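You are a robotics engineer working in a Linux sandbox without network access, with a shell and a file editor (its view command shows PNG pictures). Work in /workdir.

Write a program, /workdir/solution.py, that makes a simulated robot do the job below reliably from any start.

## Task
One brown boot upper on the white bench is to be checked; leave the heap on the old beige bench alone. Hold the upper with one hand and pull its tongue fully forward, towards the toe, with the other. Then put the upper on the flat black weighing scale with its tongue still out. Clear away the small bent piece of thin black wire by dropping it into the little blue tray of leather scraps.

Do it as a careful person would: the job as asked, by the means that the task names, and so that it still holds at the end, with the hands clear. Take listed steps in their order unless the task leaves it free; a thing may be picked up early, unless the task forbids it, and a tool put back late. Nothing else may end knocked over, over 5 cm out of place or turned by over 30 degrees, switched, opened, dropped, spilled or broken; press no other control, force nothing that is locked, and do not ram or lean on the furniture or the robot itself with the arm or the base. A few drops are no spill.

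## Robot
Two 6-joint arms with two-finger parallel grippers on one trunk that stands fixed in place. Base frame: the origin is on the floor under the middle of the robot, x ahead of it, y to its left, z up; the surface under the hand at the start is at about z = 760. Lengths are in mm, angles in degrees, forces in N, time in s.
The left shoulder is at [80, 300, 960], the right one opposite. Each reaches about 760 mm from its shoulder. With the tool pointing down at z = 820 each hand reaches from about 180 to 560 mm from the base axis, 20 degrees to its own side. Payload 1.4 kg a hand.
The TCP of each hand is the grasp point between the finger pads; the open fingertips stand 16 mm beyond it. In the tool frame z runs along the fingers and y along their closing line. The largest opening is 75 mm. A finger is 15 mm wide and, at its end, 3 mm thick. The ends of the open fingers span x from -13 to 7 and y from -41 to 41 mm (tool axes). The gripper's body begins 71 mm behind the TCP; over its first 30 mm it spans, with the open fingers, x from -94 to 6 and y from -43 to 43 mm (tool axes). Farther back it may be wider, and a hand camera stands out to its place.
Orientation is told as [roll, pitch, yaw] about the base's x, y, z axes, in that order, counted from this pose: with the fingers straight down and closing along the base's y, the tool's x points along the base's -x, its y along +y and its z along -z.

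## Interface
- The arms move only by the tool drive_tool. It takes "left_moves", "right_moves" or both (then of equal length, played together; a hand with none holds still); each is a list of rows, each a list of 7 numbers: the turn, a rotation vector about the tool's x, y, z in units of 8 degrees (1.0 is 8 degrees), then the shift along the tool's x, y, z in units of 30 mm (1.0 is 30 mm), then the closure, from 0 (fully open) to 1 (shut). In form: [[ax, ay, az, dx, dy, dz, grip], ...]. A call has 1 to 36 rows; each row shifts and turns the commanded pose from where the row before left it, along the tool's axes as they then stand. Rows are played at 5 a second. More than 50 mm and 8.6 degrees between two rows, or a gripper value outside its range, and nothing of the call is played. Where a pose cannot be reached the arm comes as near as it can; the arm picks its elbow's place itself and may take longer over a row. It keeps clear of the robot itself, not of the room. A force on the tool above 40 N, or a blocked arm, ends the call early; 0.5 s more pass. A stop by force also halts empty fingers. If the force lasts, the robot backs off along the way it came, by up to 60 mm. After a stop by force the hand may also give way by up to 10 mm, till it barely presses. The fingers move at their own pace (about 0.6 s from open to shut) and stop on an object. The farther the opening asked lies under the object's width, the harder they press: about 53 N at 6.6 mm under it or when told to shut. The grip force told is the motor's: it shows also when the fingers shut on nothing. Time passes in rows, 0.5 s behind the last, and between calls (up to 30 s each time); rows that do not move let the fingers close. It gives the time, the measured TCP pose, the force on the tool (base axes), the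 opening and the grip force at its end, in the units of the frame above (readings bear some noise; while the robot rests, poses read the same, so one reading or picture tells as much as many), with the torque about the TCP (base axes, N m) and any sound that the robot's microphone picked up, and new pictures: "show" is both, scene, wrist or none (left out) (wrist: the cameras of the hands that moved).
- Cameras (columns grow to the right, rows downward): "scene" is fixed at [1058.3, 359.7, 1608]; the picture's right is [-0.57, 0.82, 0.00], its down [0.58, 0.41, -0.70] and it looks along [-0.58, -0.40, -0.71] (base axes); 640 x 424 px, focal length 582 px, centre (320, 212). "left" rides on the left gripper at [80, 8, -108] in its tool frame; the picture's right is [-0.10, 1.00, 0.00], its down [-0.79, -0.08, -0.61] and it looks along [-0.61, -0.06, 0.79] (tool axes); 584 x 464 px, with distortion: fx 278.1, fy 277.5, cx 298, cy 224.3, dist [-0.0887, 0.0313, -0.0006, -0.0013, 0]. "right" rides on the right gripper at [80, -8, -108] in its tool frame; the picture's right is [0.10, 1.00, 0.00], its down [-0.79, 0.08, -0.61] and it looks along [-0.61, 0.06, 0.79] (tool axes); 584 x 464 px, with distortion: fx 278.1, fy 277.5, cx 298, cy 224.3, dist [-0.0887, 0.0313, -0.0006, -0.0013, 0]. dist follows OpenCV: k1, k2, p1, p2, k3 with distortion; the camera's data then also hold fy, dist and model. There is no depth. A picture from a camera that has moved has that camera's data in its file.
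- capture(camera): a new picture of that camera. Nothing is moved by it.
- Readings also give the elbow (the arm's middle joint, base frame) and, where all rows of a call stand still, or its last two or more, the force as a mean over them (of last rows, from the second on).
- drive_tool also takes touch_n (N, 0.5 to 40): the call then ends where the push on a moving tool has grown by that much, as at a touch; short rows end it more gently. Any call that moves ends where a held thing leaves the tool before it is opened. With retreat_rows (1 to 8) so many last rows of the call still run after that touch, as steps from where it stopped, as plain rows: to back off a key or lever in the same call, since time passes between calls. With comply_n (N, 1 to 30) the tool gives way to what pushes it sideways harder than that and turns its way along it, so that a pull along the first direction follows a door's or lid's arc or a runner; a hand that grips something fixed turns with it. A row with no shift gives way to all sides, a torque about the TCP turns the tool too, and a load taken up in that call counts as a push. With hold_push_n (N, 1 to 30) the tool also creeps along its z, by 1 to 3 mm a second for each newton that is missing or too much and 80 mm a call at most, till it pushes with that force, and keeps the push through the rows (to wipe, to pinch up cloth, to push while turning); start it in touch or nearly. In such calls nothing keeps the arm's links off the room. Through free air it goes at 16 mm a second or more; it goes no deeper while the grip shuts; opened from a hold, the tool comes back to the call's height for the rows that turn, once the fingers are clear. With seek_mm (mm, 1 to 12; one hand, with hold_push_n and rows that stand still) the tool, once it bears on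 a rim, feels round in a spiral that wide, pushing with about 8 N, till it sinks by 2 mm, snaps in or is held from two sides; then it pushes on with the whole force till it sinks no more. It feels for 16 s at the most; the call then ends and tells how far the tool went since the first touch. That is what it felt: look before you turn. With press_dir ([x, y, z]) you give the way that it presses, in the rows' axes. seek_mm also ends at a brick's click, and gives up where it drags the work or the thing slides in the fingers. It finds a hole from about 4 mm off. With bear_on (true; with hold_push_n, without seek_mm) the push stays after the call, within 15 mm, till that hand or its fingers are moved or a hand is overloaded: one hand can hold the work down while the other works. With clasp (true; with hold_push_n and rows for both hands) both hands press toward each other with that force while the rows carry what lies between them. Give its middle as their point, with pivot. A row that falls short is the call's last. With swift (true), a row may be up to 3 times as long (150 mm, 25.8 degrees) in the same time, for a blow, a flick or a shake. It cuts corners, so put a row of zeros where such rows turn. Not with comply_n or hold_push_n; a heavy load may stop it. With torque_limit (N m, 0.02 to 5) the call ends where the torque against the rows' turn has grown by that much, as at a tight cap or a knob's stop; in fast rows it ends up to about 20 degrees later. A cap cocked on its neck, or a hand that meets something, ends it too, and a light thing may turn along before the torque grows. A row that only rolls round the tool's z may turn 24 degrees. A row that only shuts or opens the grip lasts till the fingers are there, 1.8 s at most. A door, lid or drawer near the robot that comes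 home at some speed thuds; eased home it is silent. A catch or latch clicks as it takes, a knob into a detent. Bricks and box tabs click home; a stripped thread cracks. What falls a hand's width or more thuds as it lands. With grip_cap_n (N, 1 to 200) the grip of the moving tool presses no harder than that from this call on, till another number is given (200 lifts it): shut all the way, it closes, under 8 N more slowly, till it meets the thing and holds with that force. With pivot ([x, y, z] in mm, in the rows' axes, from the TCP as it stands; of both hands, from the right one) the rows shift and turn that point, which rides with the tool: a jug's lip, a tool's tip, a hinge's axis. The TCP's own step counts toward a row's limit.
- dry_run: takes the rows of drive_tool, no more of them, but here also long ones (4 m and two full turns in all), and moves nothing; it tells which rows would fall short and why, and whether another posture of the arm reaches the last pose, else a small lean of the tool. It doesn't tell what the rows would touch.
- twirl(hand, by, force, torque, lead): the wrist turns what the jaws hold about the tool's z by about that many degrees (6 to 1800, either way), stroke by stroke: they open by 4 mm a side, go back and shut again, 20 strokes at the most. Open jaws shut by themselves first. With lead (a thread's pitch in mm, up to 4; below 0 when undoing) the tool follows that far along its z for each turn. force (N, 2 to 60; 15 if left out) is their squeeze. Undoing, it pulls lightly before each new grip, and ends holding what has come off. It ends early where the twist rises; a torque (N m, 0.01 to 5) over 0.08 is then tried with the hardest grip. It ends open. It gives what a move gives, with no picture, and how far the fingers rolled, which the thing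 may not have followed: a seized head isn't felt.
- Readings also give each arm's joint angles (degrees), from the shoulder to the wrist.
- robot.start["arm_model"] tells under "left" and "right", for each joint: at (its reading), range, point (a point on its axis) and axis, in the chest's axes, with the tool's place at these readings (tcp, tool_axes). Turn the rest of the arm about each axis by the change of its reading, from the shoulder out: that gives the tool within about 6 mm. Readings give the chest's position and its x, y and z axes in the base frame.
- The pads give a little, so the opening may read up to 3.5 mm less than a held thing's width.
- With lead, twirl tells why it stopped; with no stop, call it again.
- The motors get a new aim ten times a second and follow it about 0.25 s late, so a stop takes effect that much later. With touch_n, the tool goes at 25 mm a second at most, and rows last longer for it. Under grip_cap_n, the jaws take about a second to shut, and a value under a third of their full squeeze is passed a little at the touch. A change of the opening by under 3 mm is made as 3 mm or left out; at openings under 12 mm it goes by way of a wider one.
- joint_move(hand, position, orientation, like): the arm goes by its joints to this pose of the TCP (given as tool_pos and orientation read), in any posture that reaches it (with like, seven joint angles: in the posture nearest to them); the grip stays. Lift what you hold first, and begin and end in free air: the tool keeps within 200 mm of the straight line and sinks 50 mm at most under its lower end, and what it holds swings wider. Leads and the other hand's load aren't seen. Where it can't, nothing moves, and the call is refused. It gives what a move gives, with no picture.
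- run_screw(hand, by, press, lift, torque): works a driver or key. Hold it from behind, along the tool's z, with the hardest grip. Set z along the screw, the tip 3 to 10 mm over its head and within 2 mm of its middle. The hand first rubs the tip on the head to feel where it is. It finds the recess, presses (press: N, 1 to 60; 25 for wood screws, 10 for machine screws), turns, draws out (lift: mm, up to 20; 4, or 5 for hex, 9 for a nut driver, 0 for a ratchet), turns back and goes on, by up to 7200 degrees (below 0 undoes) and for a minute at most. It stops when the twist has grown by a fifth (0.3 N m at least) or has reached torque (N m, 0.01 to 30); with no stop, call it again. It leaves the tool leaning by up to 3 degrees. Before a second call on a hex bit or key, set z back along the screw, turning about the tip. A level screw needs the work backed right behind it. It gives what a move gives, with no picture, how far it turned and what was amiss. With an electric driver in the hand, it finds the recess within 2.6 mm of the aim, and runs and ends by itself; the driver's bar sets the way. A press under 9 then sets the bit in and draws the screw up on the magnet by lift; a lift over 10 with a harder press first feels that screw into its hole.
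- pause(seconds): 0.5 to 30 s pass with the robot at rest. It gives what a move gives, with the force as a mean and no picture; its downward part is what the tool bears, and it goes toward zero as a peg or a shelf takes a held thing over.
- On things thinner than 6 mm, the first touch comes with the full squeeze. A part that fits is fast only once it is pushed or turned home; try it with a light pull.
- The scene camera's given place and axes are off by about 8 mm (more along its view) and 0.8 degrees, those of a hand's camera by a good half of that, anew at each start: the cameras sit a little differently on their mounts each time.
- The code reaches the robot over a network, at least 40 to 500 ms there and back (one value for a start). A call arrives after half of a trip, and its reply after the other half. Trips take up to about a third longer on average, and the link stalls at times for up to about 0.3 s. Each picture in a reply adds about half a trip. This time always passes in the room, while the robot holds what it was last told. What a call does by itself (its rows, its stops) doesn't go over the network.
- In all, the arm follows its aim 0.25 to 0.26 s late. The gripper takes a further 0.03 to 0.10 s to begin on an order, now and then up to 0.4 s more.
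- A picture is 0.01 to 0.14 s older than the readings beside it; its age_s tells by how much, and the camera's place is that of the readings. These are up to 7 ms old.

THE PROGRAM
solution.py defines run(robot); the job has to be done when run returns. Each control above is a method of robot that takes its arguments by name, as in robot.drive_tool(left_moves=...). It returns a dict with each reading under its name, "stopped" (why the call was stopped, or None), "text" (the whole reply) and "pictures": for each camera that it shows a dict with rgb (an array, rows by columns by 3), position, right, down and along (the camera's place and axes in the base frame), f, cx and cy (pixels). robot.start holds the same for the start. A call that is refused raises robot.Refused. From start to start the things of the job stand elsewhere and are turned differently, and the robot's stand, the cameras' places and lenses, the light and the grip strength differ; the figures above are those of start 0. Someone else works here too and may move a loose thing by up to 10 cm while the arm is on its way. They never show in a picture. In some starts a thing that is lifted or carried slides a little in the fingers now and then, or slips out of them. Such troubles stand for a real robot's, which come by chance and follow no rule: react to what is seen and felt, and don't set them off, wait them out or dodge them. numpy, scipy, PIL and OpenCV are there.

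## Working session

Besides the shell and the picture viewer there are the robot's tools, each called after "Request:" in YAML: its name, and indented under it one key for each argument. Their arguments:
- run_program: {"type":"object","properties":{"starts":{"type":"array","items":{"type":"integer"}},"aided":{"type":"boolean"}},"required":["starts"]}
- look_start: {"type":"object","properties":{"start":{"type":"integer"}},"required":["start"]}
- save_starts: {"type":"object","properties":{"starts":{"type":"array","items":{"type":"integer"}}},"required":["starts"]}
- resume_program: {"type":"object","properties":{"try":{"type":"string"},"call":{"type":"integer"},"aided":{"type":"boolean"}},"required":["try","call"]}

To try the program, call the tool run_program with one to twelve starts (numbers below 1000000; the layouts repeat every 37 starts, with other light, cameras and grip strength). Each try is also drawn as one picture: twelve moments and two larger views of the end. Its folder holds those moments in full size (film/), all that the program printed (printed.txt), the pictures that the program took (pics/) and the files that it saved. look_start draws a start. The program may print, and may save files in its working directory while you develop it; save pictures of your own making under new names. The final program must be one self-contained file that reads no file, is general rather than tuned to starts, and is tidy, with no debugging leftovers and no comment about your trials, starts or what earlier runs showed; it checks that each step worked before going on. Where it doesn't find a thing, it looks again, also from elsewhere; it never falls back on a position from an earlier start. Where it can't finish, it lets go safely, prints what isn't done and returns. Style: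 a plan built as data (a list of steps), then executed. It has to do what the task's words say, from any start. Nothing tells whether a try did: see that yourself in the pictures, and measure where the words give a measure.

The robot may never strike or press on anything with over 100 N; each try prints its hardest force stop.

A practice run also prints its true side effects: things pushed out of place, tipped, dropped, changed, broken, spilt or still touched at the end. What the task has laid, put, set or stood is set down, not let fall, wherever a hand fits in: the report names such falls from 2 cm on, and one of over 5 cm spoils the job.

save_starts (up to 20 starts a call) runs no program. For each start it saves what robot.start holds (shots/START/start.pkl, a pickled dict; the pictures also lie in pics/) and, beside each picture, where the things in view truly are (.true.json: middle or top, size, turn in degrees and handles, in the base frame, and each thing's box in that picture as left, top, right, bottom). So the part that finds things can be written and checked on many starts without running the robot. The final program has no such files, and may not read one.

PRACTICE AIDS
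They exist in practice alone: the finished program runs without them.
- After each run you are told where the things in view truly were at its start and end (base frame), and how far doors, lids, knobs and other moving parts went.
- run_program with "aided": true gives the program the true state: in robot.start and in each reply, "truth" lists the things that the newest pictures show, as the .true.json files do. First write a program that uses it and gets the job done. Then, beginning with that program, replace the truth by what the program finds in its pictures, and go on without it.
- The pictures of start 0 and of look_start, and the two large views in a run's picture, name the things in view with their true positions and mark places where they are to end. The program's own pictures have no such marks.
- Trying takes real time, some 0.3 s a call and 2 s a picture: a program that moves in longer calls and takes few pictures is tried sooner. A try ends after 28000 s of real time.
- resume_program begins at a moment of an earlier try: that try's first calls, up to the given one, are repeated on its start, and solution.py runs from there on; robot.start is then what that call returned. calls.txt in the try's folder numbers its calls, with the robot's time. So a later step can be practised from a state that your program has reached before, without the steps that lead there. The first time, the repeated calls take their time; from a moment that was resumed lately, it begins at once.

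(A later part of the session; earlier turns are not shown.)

```bash
cd /workdir; cat src/c_vision.py
```

```text
# ----------------------------------------------------------------------------------------------
# Seeing
#
# A guess about a thing is ten numbers: its x, y and yaw, the angle of its tongue if it has one,
# and the bias of the hand that looks at it (a shift, then a turn about the TCP).
# ----------------------------------------------------------------------------------------------

WORK_AREA = np.array([[280, -420], [950, 420]])
LEAST_SPAN = 11  # pixels; a thing that shows smaller cannot be told from others
# What a pixel's being light, dark, brown, blue or dim says for each colour of a mesh.
EVIDENCE = np.array([[0, -0.5, -0.5, -1, -0.5],
                     [-1, 0.6, 0, -1, 0],
                     [-1, 0, 1, -1, 0],
                     [-1, -0.5, 0, 1, 0],
                     [-0.3, -0.3, -1, -1, 1],
                     [-0.2, 0, 1.5, 0.3, 0]], np.float32)
# The ways in which a hand's camera may sit off its given place, and what it sees of a finger.
MOUNT_ERRORS = box(np.arange(-11, 12), np.arange(-11, 12), np.arange(-14, 15, 2))
FINGER_OUTLINE = "-29,0,-19 -17.4,0,1 3,0,17 5,3,17 6,5.4,1 6,9.6,-19"
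Sight = namedtuple("Sight", "thing guess quality")


def in_work_area(points):
    return ((points[..., :2] > WORK_AREA[0]) & (points[..., :2] < WORK_AREA[1])).all(-1)


def sample(image, pixels):
    """Interpolated values of an image at a 2-d array of pixels; zero outside it."""
    return cv2.remap(image, np.clip(pixels, -9, 9999).astype(np.float32), None, cv2.INTER_LINEAR)


class View:
    """One picture, sorted into colours, with the robot's own parts masked."""

    def __init__(self, picture, camera, readings, white=None, mount_error=(0, 0, 0)):
        self.name = camera
        self.given = pose(np.c_[picture["right"], picture["down"], picture["along"]],
                          picture["position"])
        self.frame = self.given @ pose(np.eye(3), mount_error)
        self.focal = np.array([picture["f"], picture.get("fy", picture["f"])], np.float32)
        self.centre = np.array([picture["cx"], picture["cy"]], np.float32)
        self.lens = np.array(picture.get("dist", np.zeros(5)), np.float32)
        self.tool = read_tool(readings, camera) if camera in SIDE else self.frame
        self.width, self.pivot = readings.get(camera + "_width"), self.tool[:3, 3]
        self.size = picture["rgb"].shape[:2]
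        self.blurred = {}
        robot = np.any([self.silhouette(hull, 4 if hand == camera else 12) for hand in SIDE
                        for hull in arm_hulls(readings, hand, with_links=hand != camera)], axis=0)
        self.white = self.bench_colour(picture["rgb"], robot) if white is None else white
        self.rgb = cv2.GaussianBlur(picture["rgb"].astype(np.float32), (0, 0), 0.6) / self.white
        red, blue = self.rgb[..., 0], self.rgb[..., 2]
        warmth = (red - blue) / (red + blue + 0.06)
        brown, blue = ramp(warmth, 0.07, 0.2), ramp(-warmth, 0.15, 0.27)
        grey, level = 1 - brown - blue, self.rgb.mean(2)
        dark, dim = grey * ramp(level, 0.46, 0.3), grey * ramp(level, 0.92, 0.35)
        self.free = (~robot | (grey < 0.1)).astype(np.float32)
        self.colours = np.dstack([grey - dark, dark, brown, blue, dim]) * self.free[..., None]

    def silhouette(self, cloud, slack):
        """The mask of a convex cloud of points, grown by some slack."""
        cloud = (cloud[:, None] + slack * np.r_[np.eye(3), -np.eye(3)]).reshape(-1, 3)
        points, mask = place(inv(self.frame), cloud), np.zeros(self.size, np.uint8)
        if points[:, 2].max() > 20:
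            cv2.fillConvexPoly(mask, cv2.convexHull(self.pixels(points).astype(np.int32)), 1)
        return mask > 0

    def without(self, cloud):
        """The same view with something else masked too."""
        view, kept = copy.copy(self), ~self.silhouette(cloud, 8)
        view.free, view.colours, view.blurred = self.free * kept, self.colours * kept[..., None], {}
        return view

    def bench_colour(self, rgb, robot):
        """The colour of the lit bench, in a picture that shows much of it."""
        rows, columns = grid(*(np.arange(0, n, 6) for n in self.size))
        bench = in_work_area(self.on_level(vector(columns, rows), BENCH)) & ~robot[rows, columns]
        values = rgb[rows, columns][bench if bench.sum() > 50 else slice(None)].astype(np.float32)
        values = values[np.argsort(values.sum(1))]
        return np.median(values[int(0.7 * len(values)):int(0.95 * len(values))], 0) + 1

    def camera(self, bias):
        return about(self.pivot, spin(bias[..., 3:]), bias[..., :3]) @ self.frame

    def pixels(self, points):
        """Where points of the camera's frame show."""
        flat = points[..., :2] / np.maximum(points[..., 2:], 10)
        r2 = np.minimum(flat[..., :1]**2 + flat[..., 1:]**2, 3)
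        return flat * (1 + r2 * (self.lens[0] + r2 * self.lens[1])) * self.focal + self.centre

    def rays(self, pixels):
        """The points at depth 1 of the camera's frame that show at these pixels."""
        flat = (pixels - self.centre) / self.focal
        for _ in range(6):
            flat = flat + (pixels - self.pixels(np.c_[flat, np.ones(len(flat))] * 100)) / self.focal
        return np.c_[flat, np.ones(len(flat))]

    def on_level(self, pixels, height):
        rays, eye = self.rays(pixels) @ self.frame[:3, :3].T, self.frame[:3, 3]
        return eye + rays * (height - eye[2]) / np.minimum(rays[:, 2:], -1e-3)

    def detail(self, spots):
        """The pixels to a mm of level ground at some spots, the way it is most foreshortened."""
        to_eye = self.frame[:3, 3] - spots
        return self.focal[0] * to_eye[:, 2] / norm(to_eye)**2

    def finger_votes(self):
        """For each of MOUNT_ERRORS, how well the open fingers' outline then fits the picture."""
        corners = table(FINGER_OUTLINE) + [0, self.width / 2, 0]
        line = np.concatenate([np.linspace(a, b, 6)[:-1] for a, b in zip(corners, corners[1:])])
        points = place(inv(self.given) @ self.tool, np.array([line, line[::-1] * [1, -1, 1]]))
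        out = (unit(np.gradient(self.pixels(points), axis=1))[..., ::-1] * [2, -2]).reshape(-1, 2)
        pixels, level = self.pixels(points.reshape(-1, 3) - MOUNT_ERRORS[:, None]), self.rgb.mean(2)
        step = sample(level, pixels + out) - sample(level, pixels - out)
        return np.sqrt(np.minimum(np.maximum(step, -0.3 * step), 0.4)).mean(1)

    def clutter(self):
        """The places of the work area where something other than bare bench shows."""
        reddish = self.rgb[..., 0] - self.rgb[..., 1] > 0.1
        rows, columns = np.nonzero((self.free > 0) & (reddish | (self.colours[..., LIGHT] < 0.2)))
        spots = self.on_level(vector(columns, rows), BENCH)[:, :2]
        return np.unique(spots[in_work_area(spots)].round(-1), axis=0)

    def map(self, name, blur):
        """The evidence for a mesh colour, or for thin dark lines, blurred by so many pixels."""
        blur = 2**np.round(np.log2(max(blur, 0.5)))
        if (name, blur) not in self.blurred:
            image = self.lines() if name == "lines" else self.colours @ EVIDENCE[name]
            self.blurred[name, blur] = cv2.GaussianBlur(image, (0, 0), blur)
        return self.blurred[name, blur]

    def lines(self):
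        """How much darker each pixel is than the bare bench on both sides, a wire's width away."""
        if "lines" not in self.blurred:
            size = 3 + 2 * round(2.2 * self.focal[0] / max(1.2 * (self.frame[2, 3] - BENCH), 150))
            ground = cv2.morphologyEx(self.rgb, cv2.MORPH_CLOSE, np.ones((size, size)))
            level = ground.mean(2) + 0.01
            darker = (1 - (self.rgb + 0.01) / (ground + 0.01)).min(2)
            darker -= cv2.morphologyEx(darker, cv2.MORPH_OPEN, np.ones((size - 1, size - 1)))
            bare = (level > 0.3) & (np.ptp(ground, axis=2) < 0.2 * level) & (self.free > 0)
            bare = cv2.morphologyEx(bare.astype(np.uint8), cv2.MORPH_OPEN, np.ones((15, 15)))
            thin = np.maximum(darker - 0.03, 0) * cv2.erode(bare, np.ones((3, 3)))
            self.blurred["lines"] = thin / (0.5 + 14 * cv2.GaussianBlur(thin, (0, 0), 1.5 * size))
        return self.blurred["lines"]


class Solid:
    """A thing that is known by its coloured surface."""

    size, leaders, rounds = 200, 6, 7

    def __init__(self, meshes, colour, height, period, around=None):
        self.meshes, self.colour, self.height, self.period = meshes, colour, height, period
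        self.patches = []
        for part, mesh in [*enumerate(meshes), *([(0, around)] if around else [])]:
            stride = 1 + 4 * (len(mesh.quads) > 500) + 6 * (len(mesh.quads) > 2000)
            quads, colours = mesh.quads[::stride], mesh.colours[::stride]
            areas = stride * np.cross(quads[:, 2] - quads[:, 0], quads[:, 3] - quads[:, 1]) / 2
            self.patches += [(part, c, quads[colours == c].mean(1), areas[colours == c])
                             for c in np.unique(colours)]

    def parts(self, view, guess, level):
        """The poses of its parts in the camera's frame."""
        x, y, yaw, angle = np.moveaxis(guess[..., :4], -1, 0)
        body = inv(view.camera(guess[..., 4:])) @ planar(x, y, yaw, level)
        return [body] + [body @ hinge(angle) for _ in self.meshes[1:]]

    def hints(self, view):
        return view.colours[..., self.colour] > 0.7

    def score(self, view, guesses, level, blur):
        """The evidence inside its silhouette, in square pixels, for each guess."""
        total, parts = 0, self.parts(view, guesses, level)
        for part, colour, centres, areas in self.patches:
            eye = inv(parts[part])[:, :3, 3]
            facing = np.maximum(eye @ areas.T - (centres * areas).sum(1), 0).astype(np.float32)
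            points = place(parts[part].astype(np.float32), centres.astype(np.float32))
            weight = facing * (points[..., 2] > 30) / np.einsum("ijk,ijk->ij", points, points)**1.5
            total = total + (weight * sample(view.map(colour, blur), view.pixels(points))).sum(1)
        return total * view.focal[0]**2

    def edges(self, view, parts):
        """The visible colour borders: pixels, normals, colours inside and outside, 3-d points."""
        quads = np.concatenate([place(p, mesh.quads) for p, mesh in zip(parts, self.meshes)])
        centres = quads.mean(1)
        normals = np.cross(quads[:, 2] - quads[:, 0], quads[:, 3] - quads[:, 1])
        drawn = ((normals * centres).sum(1) < 0) & (norm(quads[..., :2]) < 2 * quads[..., 2]).all(1)
        order = np.flatnonzero(drawn)[np.argsort(-norm(centres[drawn]))]
        faces = np.full((2 * view.size[0], 2 * view.size[1]), -1, np.int32)
        for index, corners in zip(order.tolist(), (32 * view.pixels(quads[order]) + 8).astype("i")):
            cv2.fillConvexPoly(faces, corners, index, 8, 4)
        colour = np.append(merged(self.meshes).colours, -1).astype(np.int8)
        depth = np.append(centres[:, 2], np.inf)

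        found = [np.zeros((0, 7))]
        for inner in set(colour.tolist()) & {DARK, BROWN, BLUE, GLOSSY}:
            region = (colour[faces] == inner).astype(np.uint8)
            for line in cv2.findContours(region, cv2.RETR_LIST, cv2.CHAIN_APPROX_NONE)[0]:
                if len(line) < 20:
                    continue
                line = ndimage.gaussian_filter1d(line[:, 0].astype(float), 4, 0, mode="wrap")
                out = unit(np.roll(line, -4, 0) - np.roll(line, 4, 0))[::6, ::-1] * [-1, 1]
                across = line[::6] + np.multiply.outer([-5, -3, 3, 5], out)
                face = ndimage.map_coordinates(faces, across.T[::-1], order=0, cval=-1).T
                outer = colour[face[2]]
                sides = vector(inner, inner, outer, outer)
                clean = (colour[face] == sides.T).all(0) & (outer < inner)
                front = np.where(depth[face[1]] <= depth[face[2]], face[1], face[2])
                found.append(np.c_[line[::6] / 2 - 0.25, out, sides[:, 1:3], front][clean])
        found = np.concatenate(found)
        found = found[::len(found) // 700 + 1]
        inner, outer, face = found[:, 4:].astype(int).T
        points = view.rays(found[:, :2]) * depth[face, None]
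        return found[:, :2], found[:, 2:4], inner, outer, points, face >= len(self.meshes[0].quads)

    @staticmethod
    def match(view, pixels, normals, inner, outer, reach):
        """For each border: how far along its normal it lies in the picture, and how clearly."""
        steps, each = np.arange(-reach - 3, reach + 4), np.arange(len(pixels))
        track = pixels[:, None] + steps[:, None] * normals[:, None]
        colours, free = sample(view.colours, track), sample(view.free, track) > 0.99
        inside = colours[each, :, inner] * free
        outside = np.where(outer[:, None] < 0, 1 - inside, colours[each, :, outer]) * free
        window = np.array([0.25, 0.35, 0.4, 0, 0, 0, 0])
        clear = ndimage.correlate1d(inside, window) * ndimage.correlate1d(outside, window[::-1])
        best = 3 + np.argmax((clear * (1 - 0.35 * abs(steps) / reach))[:, 3:-3], 1)
        near = each[:, None], best[:, None] + np.arange(-2, 3)
        share = (inside[near] / (inside[near] + outside[near] + 1e-3)).sum(1)
        offset = steps[best] + np.clip(share - 2.5, -1.5, 1.5)
        return offset, clear[each, best], free[:, reach:reach + 7].all(1)

    def refine(self, view, guess, level, prior, doubt):
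        """Pull its borders onto the picture's. The quality is the share that comes to match."""
        for reach in (18, 10, 5, 3):
            parts = self.parts(view, guess, level)
            pixels, normals, inner, outer, points, hinged = self.edges(view, parts)
            if len(pixels) < 20:
                return Sight(self, guess, 0.0)
            offset, clear, free = self.match(view, pixels, normals, inner, outer, reach)
            trust = clear * (clear > 0.25) * free
            probes = self.parts(view, guess + 0.05 * np.eye(10), level)
            moved = np.where(hinged[:, None], place(probes[-1] @ inv(parts[-1]), points),
                             place(probes[0] @ inv(parts[0]), points))
            slope = ((view.pixels(moved) - view.pixels(points)) * normals).sum(2).T / 0.05
            step = np.zeros(10)
            for tolerance in np.geomspace(0.7 * reach, max(1, reach / 5), 6):
                miss = slope @ step - offset
                weight = trust / (1 + (miss / tolerance)**2)**2 / max(2, tolerance)**2 / 2
                stiffness = slope.T @ (slope * weight[:, None]) + np.diag(doubt**-2.0)
                pull = slope.T @ (weight * miss) + (guess + step - prior) / doubt**2
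                step -= np.linalg.solve(stiffness, pull)
            guess = guess + step
        matched = (abs(slope @ step - offset) < 2) & (trust > 0)
        return Sight(self, guess, matched.sum() / (free.sum() + 20))


class Wire:
    """The bent wire, lying in one of its ways: known as a thin dark line."""

    size, leaders, rounds, height, period = 60, 18, 10, 10.0, 360

    def __init__(self, rest):
        self.points = wire_points(rest)
        self.middle, self.along = self.points[19], unit(self.points[23] - self.points[11])

    @staticmethod
    def hints(view):
        return (view.lines() > 0.08) & (view.map(LIGHT, 8) > -0.2)

    def track(self, view, guesses, level):
        x, y, yaw = guesses[:, :3].T
        frames = inv(view.camera(guesses[:, 4:])) @ planar(x, y, yaw, level)
        return view.pixels(place(frames, self.points))

    def score(self, view, guesses, level, blur):
        """How dark its five stretches are, the palest counting most."""
        dark = np.sqrt(sample(view.map("lines", blur), self.track(view, guesses, level)))
        return dark.mean(1) + dark.reshape(-1, 5, 8).mean(2).min(1)

    def refine(self, view, guess, level, prior, doubt):
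        """The quality is the share of it that is dark, times the share of the dark it covers."""
        track = self.track(view, guess[None], level)
        dark = sample(view.map("lines", 0), track)[0]
        line = cv2.polylines(np.zeros(view.size, np.uint8), track.round().astype("i"), False, 1)
        distance = cv2.distanceTransform(1 - line, cv2.DIST_L2, 3)
        energy = view.map("lines", 0)**2
        nearby = energy[distance < 4 + line.sum() / 7].sum() + 1e-3
        shown = ramp(dark, 0.02, max(0.12, 0.6 * np.median(dark))).mean()
        return Sight(self, guess, shown * energy[distance < 2.5].sum() / nearby)

    def sharpen(self, view, sight, level, prior, doubt):
        """Make it cover the dark line to both its ends, which settles how far off it lies."""
        track = self.track(view, sight.guess[None], level)[0]
        dark = np.argwhere(view.lines() > 0.06)[:, ::-1]
        dark = dark[cKDTree(track).query(dark)[0] < 3 + norm(np.diff(track, axis=0)).sum() / 10]
        if len(dark) < 10:
            return sight
        weights = view.lines()[dark[:, 1], dark[:, 0]]
        weights, line = np.sqrt(weights * len(track) / weights.sum()), cKDTree(dark)

        def misses(change):
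            guess = sight.guess + change * np.minimum(doubt, 5)
            track = self.track(view, guess[None], level)[0]
            dense = cKDTree(np.linspace(track[:-1], track[1:], 5).reshape(-1, 2))
            off = np.r_[weights * dense.query(dark)[0], line.query(track)[0]] / 1.5
            tempered = off / np.sqrt(0.5 + np.hypot(0.5, off / 4))  # stray pixels count less
            return np.r_[tempered, (guess - prior) / doubt]

        change = least_squares(misses, np.zeros(10), max_nfev=25).x
        return sight._replace(guess=sight.guess + change * np.minimum(doubt, 5))


SHAPES = {
    "boot": [Solid(boot_meshes(), BROWN, 75.0, 360)],
    "scale": [Solid([scale_mesh(colour)], colour, SCALE_HEIGHT, 180, halo(220, 180, SCALE_HEIGHT))
              for colour in (DARK, GLOSSY)],
    "tray": [Solid([tray_mesh()], BLUE, 20.0, 180, halo(90, 120, TRAY_HEIGHT))],
    "wire": [Wire(rest) for rest in WIRE_RESTS],
}


def best_fit(view, thing, starts, level, prior, doubt, chance):
    """Climb from the most promising of many first guesses and return the best sight."""
    eye = view.frame[:3, 3]
    distance = np.hypot(np.median(norm(starts[:, :2] - eye[:2])), eye[2] - level)
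    grain = thing.size / 200 * view.focal[0] / distance

    def rate(guesses, blur):
        score = thing.score(view, guesses, level, blur * grain)
        return score - 0.004 * abs(score).max() * (((guesses - prior) / doubt)**2).sum(1)

    def shortlist(guesses, blur, count):
        guesses, chosen = guesses[np.argsort(-rate(guesses, blur))], []
        while len(guesses) and len(chosen) < count:
            chosen.append(guesses[0])
            apart = guesses - guesses[0]
            turned = abs((apart[:, 2] + 35) % thing.period - 35) > 35
            guesses = guesses[(norm(apart[:, :2]) > 35) | turned]
        return np.array(chosen)

    leaders = shortlist(starts, 10, thing.leaders)
    steps = np.minimum(doubt, [thing.size / 10, thing.size / 10, 12, 12, 8, 8, 8, 2.5, 2.5, 2.5])
    spread = np.tile(np.diag(steps), (len(leaders), 1, 1))
    for blur in np.geomspace(8, 2, thing.rounds):
        noise = chance.standard_normal((len(leaders), 120, len(spread[0])))
        tries = leaders[:, None] + noise @ spread
        scores = rate(tries.reshape(-1, 10), blur).reshape(len(leaders), -1)
        elite = np.take_along_axis(tries, np.argsort(-scores)[:, :16, None], 1)
        change = np.concatenate([0.21 * (elite - leaders[:, None]), 0.5 * spread], 1)
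        leaders, spread = elite.mean(1), np.linalg.qr(change, mode="r")
    finalists = shortlist(leaders, 2, thing.leaders // 2)
    return max((thing.refine(view, guess, level, prior, doubt) for guess in finalists),
               key=lambda sight: sight.quality)


def search(view, name, level, prior, doubt, anywhere, chance):
    """The likely sights of a thing, near the prior guess or anywhere in the work area."""
    sights = [Sight(None, prior, 0.0)]
    for thing in SHAPES[name]:
        count = 500 * thing.leaders
        starts = prior + doubt * chance.standard_normal((count, 10)) * chance.random((count, 1))
        if anywhere:
            spots = view.on_level(np.argwhere(thing.hints(view))[:, ::-1], level + thing.height)
            plain = in_work_area(spots) & (thing.size * view.detail(spots) > LEAST_SPAN)
            spots = np.unique(spots[plain, :2].round(-1), axis=0)
            if not len(spots):
                continue
            starts = np.tile(prior, (2 * count, 1))
            starts[:, :2] = chance.choice(spots, 2 * count) + chance.normal(0, 8, (2 * count, 2))
            starts[:, 2] = chance.uniform(-180, 180, 2 * count)
        else:
            sights.append(thing.refine(view, prior, level, prior, doubt))
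        sights.append(best_fit(view, thing, starts, level, prior, doubt, chance))
    return sights
```

```bash
cd /workdir; cat src/d_planning.py src/e_moving.py
```

```text
# ----------------------------------------------------------------------------------------------
# Choosing grips and places
# ----------------------------------------------------------------------------------------------


class Grip:
    """A hand, and its tool's pose in the frame of what it takes."""

    def __init__(self, hand, tool):
        self.hand, self.tool = hand, tool


Obstacle = namedtuple("Obstacle", "points height risk")  # the risk of the upper passing over it
Move = namedtuple("Move", "grip path cost")  # the path is the poses of the upper

WALL_LEAN = rot("x", 6)
# The left side wall from behind: this leaves the tongue free and reaches the scale.
HOLDS = [Grip("left", pose(WALL_LEAN @ aim(5, tilt), [-72, 32.5, 115])) for tilt in (58, 62, 54)]
# Either side wall with either hand, only to turn the upper.
TURNS = [Grip(hand, flip @ pose(WALL_LEAN @ aim(5, tilt, roll), [x, y, 115]) @ flip)
         for hand in SIDE for flip in (np.eye(4), MIRROR)
         for tilt, roll, x, y in ((25, 0, -72, 32), (38, 0, -72, 32), (50, 0, -72, 32),
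                                  (62, 0, -72, 32), (0, 180, -72, 32), (-18, 180, -72, 31),
                                  (-31, 180, -79, 29))]
# The tongue from its right edge.
PULLS = [Grip("right", pose(aim(75, tilt), [-8, -15, 152])) for tilt in (70, 62, 78)]
# Shut fingertips on the root of the tongue: drawn back, they catch in the upper's throat.
THROAT = planar(55, 0, 0, 0)
HOOKS = [Grip(hand, backed(pose(aim(heading, tilt), [40, 0, 70]), 16))
         for tilt in (48, 55) for heading in (180, 160, 200, 140, 220) for hand in SIDE]
# Where the upper may be stood on the bench.
SPOTS = planar(*grid(np.arange(400, 661, 20), np.arange(-160, 161, 20), np.arange(-180, 180, 10)))
# How far a carry may stray from the straight way, in x, y and yaw.
DETOURS = box((0, -40, 40, 80, 120), (0, -120, -80, -40, 30), (0, -50, -25, 25))
PARKED = {hand: pose(aim(0, 10), [280, 340 * side, 1010]) for hand, side in SIDE.items()}
# Where the right hand looks from; the left hand looks from the mirrored poses.
LOOKOUTS = [pose(aim(heading, tilt), position) for heading, tilt, position in (
    (10, 25, [320, -170, 1030]), (30, 10, [400, -20, 1040]), (0, 35, [500, -230, 1020]))]

FINGERTIP, PINCH_POINT = np.array([4.0, 0.0, 17.0]), np.array([-3.0, 0.0, 3.0])
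HAND_BULK = np.r_[PALM, CAMERA_BODY, box((-60, 6), (-45, 45), (-40,))]
STAND_OFF, TRAVEL_HEIGHT, LIFT = 75.0, BENCH + 215, 30.0
TURN_ON_SCALE = -20.0  # keeps the heel off the tare button and the toe off the counter


def hover(hand, tool):
    """Where a hand waits before it goes in to this pose: above the upper, looking down at it."""
    tool = backed(tool, 110)
    fingers, position = tool[..., :3, 2], tool[..., :3, 3]
    too_level = np.maximum(np.degrees(np.arccos(np.clip(-fingers[..., 2:], -1, 1))) - 52, 0)
    dip = spin(too_level * unit(np.cross(fingers, [0, 0, -1])))
    return comfortable(hand, pose(dip @ tool[..., :3, :3],
                                  np.maximum(position, [-np.inf, -np.inf, TRAVEL_HEIGHT])))


def strain(margin):
    """The cost of a joint margin."""
    return np.where(margin < 2, np.inf, (np.maximum(15 - margin, 0) / 8)**2)


def grip_cost(grip, boot):
    tool = boot @ grip.tool
    on_the_way = ease(grip.hand, backed(tool, STAND_OFF), hover(grip.hand, tool))
    return strain(np.minimum(ease(grip.hand, tool, raised(tool, LIFT)), on_the_way + 4))


@lru_cache(maxsize=None)
def spot_grip_cost(grip):
    return grip_cost(grip, SPOTS)


def pull_cost(grip, boot):
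    swing = [boot @ hinge(angle) @ grip.tool for angle in (0, 40, TONGUE_TRAVEL + 6)]
    on_the_way = ease(grip.hand, hover(grip.hand, swing[0]), hover(grip.hand, swing[-1]))
    return strain(np.minimum(ease(grip.hand, *swing), on_the_way + 4))


def cheapest(options, cost):
    """The option that costs least, the earlier ones preferred; None if none will do."""
    costs = [cost(option) + 0.1 * rank for rank, option in enumerate(options)]
    return options[np.argmin(costs)] if np.isfinite(costs).any() else None


def clearance(points, boots):
    """The distance from the nearest of some points on the bench to each footprint of the upper."""
    if not len(points):
        return np.full(boots.shape[:-2], np.inf)
    spine = place(boots, box(np.linspace(-92, 90, 7), (0,), (0,)))[..., :2]
    return cKDTree(points[:, :2]).query(spine)[0].min(-1) - 57


def crowding(boots, obstacles, clutter):
    """The cost of the upper standing so, near the other things or on anything else."""
    room = clearance(np.concatenate([o.points for o in obstacles]), boots)
    cost = np.where(room < 10, np.inf, (np.maximum(50 - room, 0) / 15)**2)
    return cost + 5 * ramp(clearance(clutter, boots), 70, -10)**2


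def working_cost(boots):
    """The cost of pulling the tongue of an upper that stands so."""
    return np.min([pull_cost(grip, boots) for grip in PULLS], axis=0)


def carry_path(grip, start, end, obstacles, detours):
    """The upper's poses as it is carried low to its end pose, round things or else over them."""
    share, turn = np.linspace(0, 1, 17), wrap(yaw_of(end) - yaw_of(start))
    swings = np.array([turn, turn - 360 * np.sign(turn)])[:, None, None]
    bulges = detours[:, None] * np.sin(np.pi * share)[:, None]
    first, last = start @ grip.tool, end @ grip.tool
    tools = pose(rot("z", share * swings + bulges[..., 2]) @ first[:3, :3],
                 first[:3, 3] + share[:, None] * (last - first)[:3, 3] + bulges * [1, 1, 0])
    boots = tools.reshape(-1, len(share), 4, 4) @ inv(grip.tool)
    floor, costs = 0, (np.tile(norm(detours), 2) + np.repeat(abs(swings), len(detours))) / 80
    for obstacle in obstacles:
        room = clearance(obstacle.points, boots)
        over = room < np.clip(room[0, [0, -1]].min() - 3, 5, 20)
        floor = np.maximum(floor, obstacle.height * over)
        costs += obstacle.risk * over.sum(1)
    boots[..., 2, 3] = BENCH + LIFT + ndimage.maximum_filter1d(floor, 3)
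    margins = ease(grip.hand, boots[:, 2:] @ grip.tool)
    costs += (np.maximum(10 - margins, 0)**2).mean(1) / 8 + 100 * (margins < 1).any(1)
    return np.r_[boots[np.argmin(costs), 1:], [end]]


def best_move(grips, grip_costs, boot, spot_costs, obstacles):
    """The cheapest way to carry the upper to one of SPOTS, or None."""
    way = norm(SPOTS[:, :2, 3] - boot[:2, 3]) / 200 + abs(wrap(yaw_of(SPOTS) - yaw_of(boot))) / 120
    costs = np.array([cost + spot_grip_cost(grip) + spot_costs + way
                      for grip, cost in zip(grips, grip_costs)])
    for g, s in zip(*np.unravel_index(np.argsort(costs, axis=None)[:300], costs.shape)):
        if np.isfinite(costs[g, s]):
            path = carry_path(grips[g], boot, SPOTS[s], obstacles, DETOURS[:1])
            if ease(grips[g].hand, path[2:] @ grips[g].tool).min() > 1:
                return Move(grips[g], path, costs[g, s])
    return None


def turning_costs(obstacles, clutter):
    """What is left to do if the upper is turned onto each of SPOTS, for the left hand to hold."""
    standing = crowding(SPOTS, obstacles, clutter)
    once = standing + spot_grip_cost(HOLDS[0]) + np.minimum(working_cost(SPOTS), 2)
    again = np.min([cost + (cost + once).min() for cost in map(spot_grip_cost, TURNS)], axis=0)
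    return np.minimum(once, standing + 5 + again)


def best_turn(grips, boot, spot_costs, obstacles):
    costs = [grip_cost(grip, boot) for grip in grips]
    if not np.isfinite(costs).any():
        return None
    return best_move(grips, costs, boot, spot_costs, obstacles)


def tow_paths(boot):
    """The upper's poses along straight pulls at its throat, as it swings in behind the hand."""
    askew, length = grid(np.arange(-40, 41, 10), np.arange(40, 421, 20))
    way = np.linspace(0, 1, 9) * length[:, None]
    lag = 2 * np.arctan(np.tan(np.radians(askew[:, None]) / 2) * np.exp(-way / 175))
    pulls = boot @ THROAT @ planar(0, 0, askew[:, None], 0)
    return pulls @ planar(way, 0, -np.degrees(lag), 0) @ inv(THROAT)


def best_tow(hooks, boot, spot_costs, obstacles, clutter):
    """The cheapest way to draw the upper to where a hand can turn it, or None."""
    paths = tow_paths(boot)
    paths = paths[paths[:, -1, 0, 3] > SPOTS[:, 0, 3].min() - 10]
    if not (hooks and len(paths)):
        return None
    short = paths[:, -1] @ planar(-15, 0, 0, 0)
    hook_costs = np.array([grip_cost(hook, boot) + strain(ease(hook.hand, paths @ hook.tool).min(1))
                           + 0.02 * rank for rank, hook in enumerate(hooks)])
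    costs = (hook_costs.min(0) + np.minimum(crowding(paths[:, 2:], obstacles, clutter).max(1), 30)
             + norm(paths[:, -1, :2, 3] - boot[:2, 3]) / 200)
    grasping = np.min([grip_cost(grip, short) for grip in TURNS], axis=0)
    moves = []
    for k in np.argsort(costs + grasping)[:12]:
        turn = np.isfinite(costs[k]) and best_turn(TURNS, short[k], spot_costs, obstacles)
        if turn:
            hook = hooks[np.argmin(hook_costs[:, k])]
            moves.append(Move(hook, paths[k], 2 + costs[k] + turn.cost))
    return min(moves, key=lambda move: move.cost, default=None)


def scrape(tools, obstacles):
    """The cost of the hand's bulk coming close to the bench or to things on it."""
    bulk = place(tools, HAND_BULK)
    room = bulk[..., 2] - BENCH
    for obstacle in obstacles:
        beside = cKDTree(obstacle.points[:, :2]).query(bulk[..., :2])[0] - 10
        room = np.minimum(room, np.maximum(beside, bulk[..., 2] - BENCH - obstacle.height))
    return (np.maximum(25 - room.min(-1), 0) / 8)**2


def pinch_at(rotation, point):
    """The tool's pose with its pinch point over a point and its fingertip at that height."""
    offset = rotation @ PINCH_POINT
    offset[..., 2] = (rotation @ FINGERTIP)[..., 2]
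    return pose(rotation, point - offset)


def best_wire_grip(wire, shape, obstacles, bias):
    """The right hand's grip across the middle of the wire, or None."""
    heading, tilt, roll = grid(range(-90, 121, 10), range(0, 51, 10), range(-90, 91, 10))
    tools = pinch_at(aim(heading, tilt, roll), place(wire, shape.middle[None] * [1, 1, 0])[0])
    closing = tools[:, :3, 1] @ wire[:3, :3]
    askew = np.degrees(np.arcsin(abs(closing @ shape.along)))
    slope = np.degrees(np.arcsin(abs(closing[:, 2]))) / (3 + shape.middle[2] / 3)
    costs = (strain(ease("right", biased(tools, -bias), hover("right", tools)))
             + scrape(tools, obstacles) + (askew / 12)**2 + slope**2 + ((tilt - 15) / 25)**2)
    return Grip("right", inv(wire) @ tools[np.argmin(costs)]) if np.isfinite(costs.min()) else None


def heading_to(point):
    out = point - arm_base("right")
    return np.degrees(np.arctan2(out[1], out[0]))


def tray_lookout(tray):
    """Where the right hand has the tray in the middle of its picture."""
    tilt, distance = grid(np.arange(35, 61, 5), np.arange(120, 251, 20))
    turns = aim(heading_to(tray[:3, 3]), tilt)
    tools = pose(turns, tray[:3, 3] + [0, 0, TRAY_HEIGHT + 15] - distance[:, None] * turns[..., 2])
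    return tools[np.argmin(strain(ease("right", tools)) + distance / 50 + tilt / 100)]


def best_drop(tray, obstacles, bias):
    """The right tool's pose in the tray's frame to let the wire go low over it, or None."""
    heading = heading_to(tray[:3, 3])
    tilt, short, height = grid(np.arange(30, 86, 5), np.arange(0, 31, 6), np.arange(42, 110, 6))
    points = tray[:3, 3] + vector(-short, 0, height) @ rot("z", heading).T
    tools = pinch_at(aim(heading, tilt), points)
    costs = (strain(ease("right", biased(tools, -bias)) + 5) + scrape(tools, obstacles)
             + (short / 12)**2 + (height / 40)**2 + tilt / 100)
    return Grip("right", inv(tray) @ tools[np.argmin(costs)]) if np.isfinite(costs.min()) else None
# ----------------------------------------------------------------------------------------------
# Moving
# ----------------------------------------------------------------------------------------------

ROWS_A_CALL, ROW_SHIFT, ROW_TURN = 36, 30.0, 8.0
FULL_SQUEEZE = 200


class Setback(Exception):
    """Something went otherwise than planned: the job lets go, looks again and goes on."""


@contextmanager
def tolerating(activity):
    try:
        yield
    except Setback as trouble:
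        print(f"Setback in {activity}: {trouble}.")


def apart(a, b):
    """One measure of how far two poses differ, a degree counting as 1.5 mm."""
    distance, angle = gap(a, b)
    return max(distance, 1.5 * angle)


class Arms:
    """Both arms. Their poses are the readings, corrected by the bias that their cameras show."""

    def __init__(self, robot):
        self.robot, self.readings = robot, robot.start
        self.bias = {hand: np.zeros(6) for hand in SIDE}
        self.closure = {hand: 0.0 for hand in SIDE}

    def tool(self, hand):
        return biased(read_tool(self.readings, hand), self.bias[hand])

    def as_read(self, hand, tool):
        return biased(tool, -self.bias[hand])

    def width(self, hand):
        return self.readings[hand + "_width"]

    def call(self, control, **arguments):
        try:
            self.readings = control(**arguments)
        except self.robot.Refused as refusal:
            raise Setback(f"a move was refused ({refusal})") from refusal
        if self.readings["stopped"]:
            raise Setback(f"a move was stopped ({self.readings['stopped']})")

    def play(self, hand, rows, **options):
        """Play rows of six numbers, with the fingers as they were last set."""
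        rows = [[*map(float, row), self.closure[hand]] for row in rows]
        for first in range(0, len(rows), ROWS_A_CALL):
            moves = {hand + "_moves": rows[first:first + ROWS_A_CALL]}
            self.call(self.robot.drive_tool, **moves, **options)

    def follow(self, hand, tools, pace):
        """Lead a hand through some poses, at so many mm a row."""
        poses = [read_tool(self.readings, hand)]
        for tool in self.as_read(hand, np.array(tools)):
            distance, angle = gap(poses[-1], tool)
            poses.extend(between(poses[-1], tool, 1 + int(max(distance, 5 * angle) / pace)))
        steps = inv(poses[:-1]) @ np.array(poses[1:])
        self.play(hand, np.c_[turn_of(steps[:, :3, :3]) / ROW_TURN, steps[:, :3, 3] / ROW_SHIFT])

    def settle(self, hand, goal, pace=15, within=3):
        """Go straight to a pose, and make up for what the soft joints leave undone."""
        for attempt in range(5):
            self.follow(hand, [goal], pace)
            miss = apart(self.tool(hand), goal)
            if miss < within or (attempt > 0 and miss > 25):
                break
        if miss > within + 10:
            raise Setback(f"the {hand} hand did not get to its place")

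    def travel(self, hand, goal):
        """Go by the joints, in a low arch, from one high pose to another."""
        ends = self.as_read(hand, np.array([self.tool(hand), goal]))
        ends[1] = comfortable(hand, ends[1])
        if apart(*ends) < 15:
            return
        first, last = joints_for(hand, ends)[0]
        share = np.linspace(0, 1, 9)[1:]
        arch = min(40, gap(*ends)[0] / 5) * np.sin(np.pi * share)
        path = raised(tool_at(hand, first + share[:, None] * (last - first)), arch)
        path = biased(comfortable(hand, path), self.bias[hand])
        self.follow(hand, path, 35)
        self.settle(hand, path[-1], within=8)

    def set_width(self, hand, width, squeeze=FULL_SQUEEZE):
        self.closure[hand] = 1 - width / FULL_OPENING
        self.play(hand, np.zeros((3, 6)), grip_cap_n=squeeze)

    def touch_down(self, hand):
        """Sink till the hand, or what it holds, bears lightly on what is below."""
        down = -self.tool(hand)[2, :3]
        for _ in range(6):
            height = self.tool(hand)[2, 3]
            self.play(hand, np.zeros((8, 6)), hold_push_n=3, press_dir=down.tolist())
            if height - self.tool(hand)[2, 3] < 4:
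                return
        raise Setback(f"the {hand} hand felt nothing below it")

    def feel_bench(self, hand):
        """Rest the fingertips on the bench, which tells their true height."""
        self.touch_down(hand)
        fingers = np.r_[finger(self.width(hand), 1), finger(self.width(hand), -1)]
        self.bias[hand][2] += BENCH - place(self.tool(hand), fingers)[:, 2].min()

    def withdraw(self, hand):
        """Back out along the fingers, then rise above everything."""
        for _ in range(2):
            tool = self.tool(hand)
            if tool[2, 3] < TRAVEL_HEIGHT - 25:
                halfway = comfortable(hand, backed(tool, STAND_OFF), slack=0)
                self.follow(hand, [halfway, hover(hand, tool)], 15)

    def park(self, hand):
        self.withdraw(hand)
        try:
            self.travel(hand, PARKED[hand])
        except Setback:
            self.follow(hand, [raised(self.tool(hand), 50)], 15)
            joints = np.insert(joints_for(hand, PARKED[hand])[0], 2, 0)
            angles = Rotation.from_matrix(PARKED[hand][:3, :3] @ FINGERS_DOWN).as_euler("xyz", True)
            self.call(self.robot.joint_move, hand=hand, position=PARKED[hand][:3, 3].tolist(),
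                      orientation=angles.tolist(), like=joints.tolist())
```

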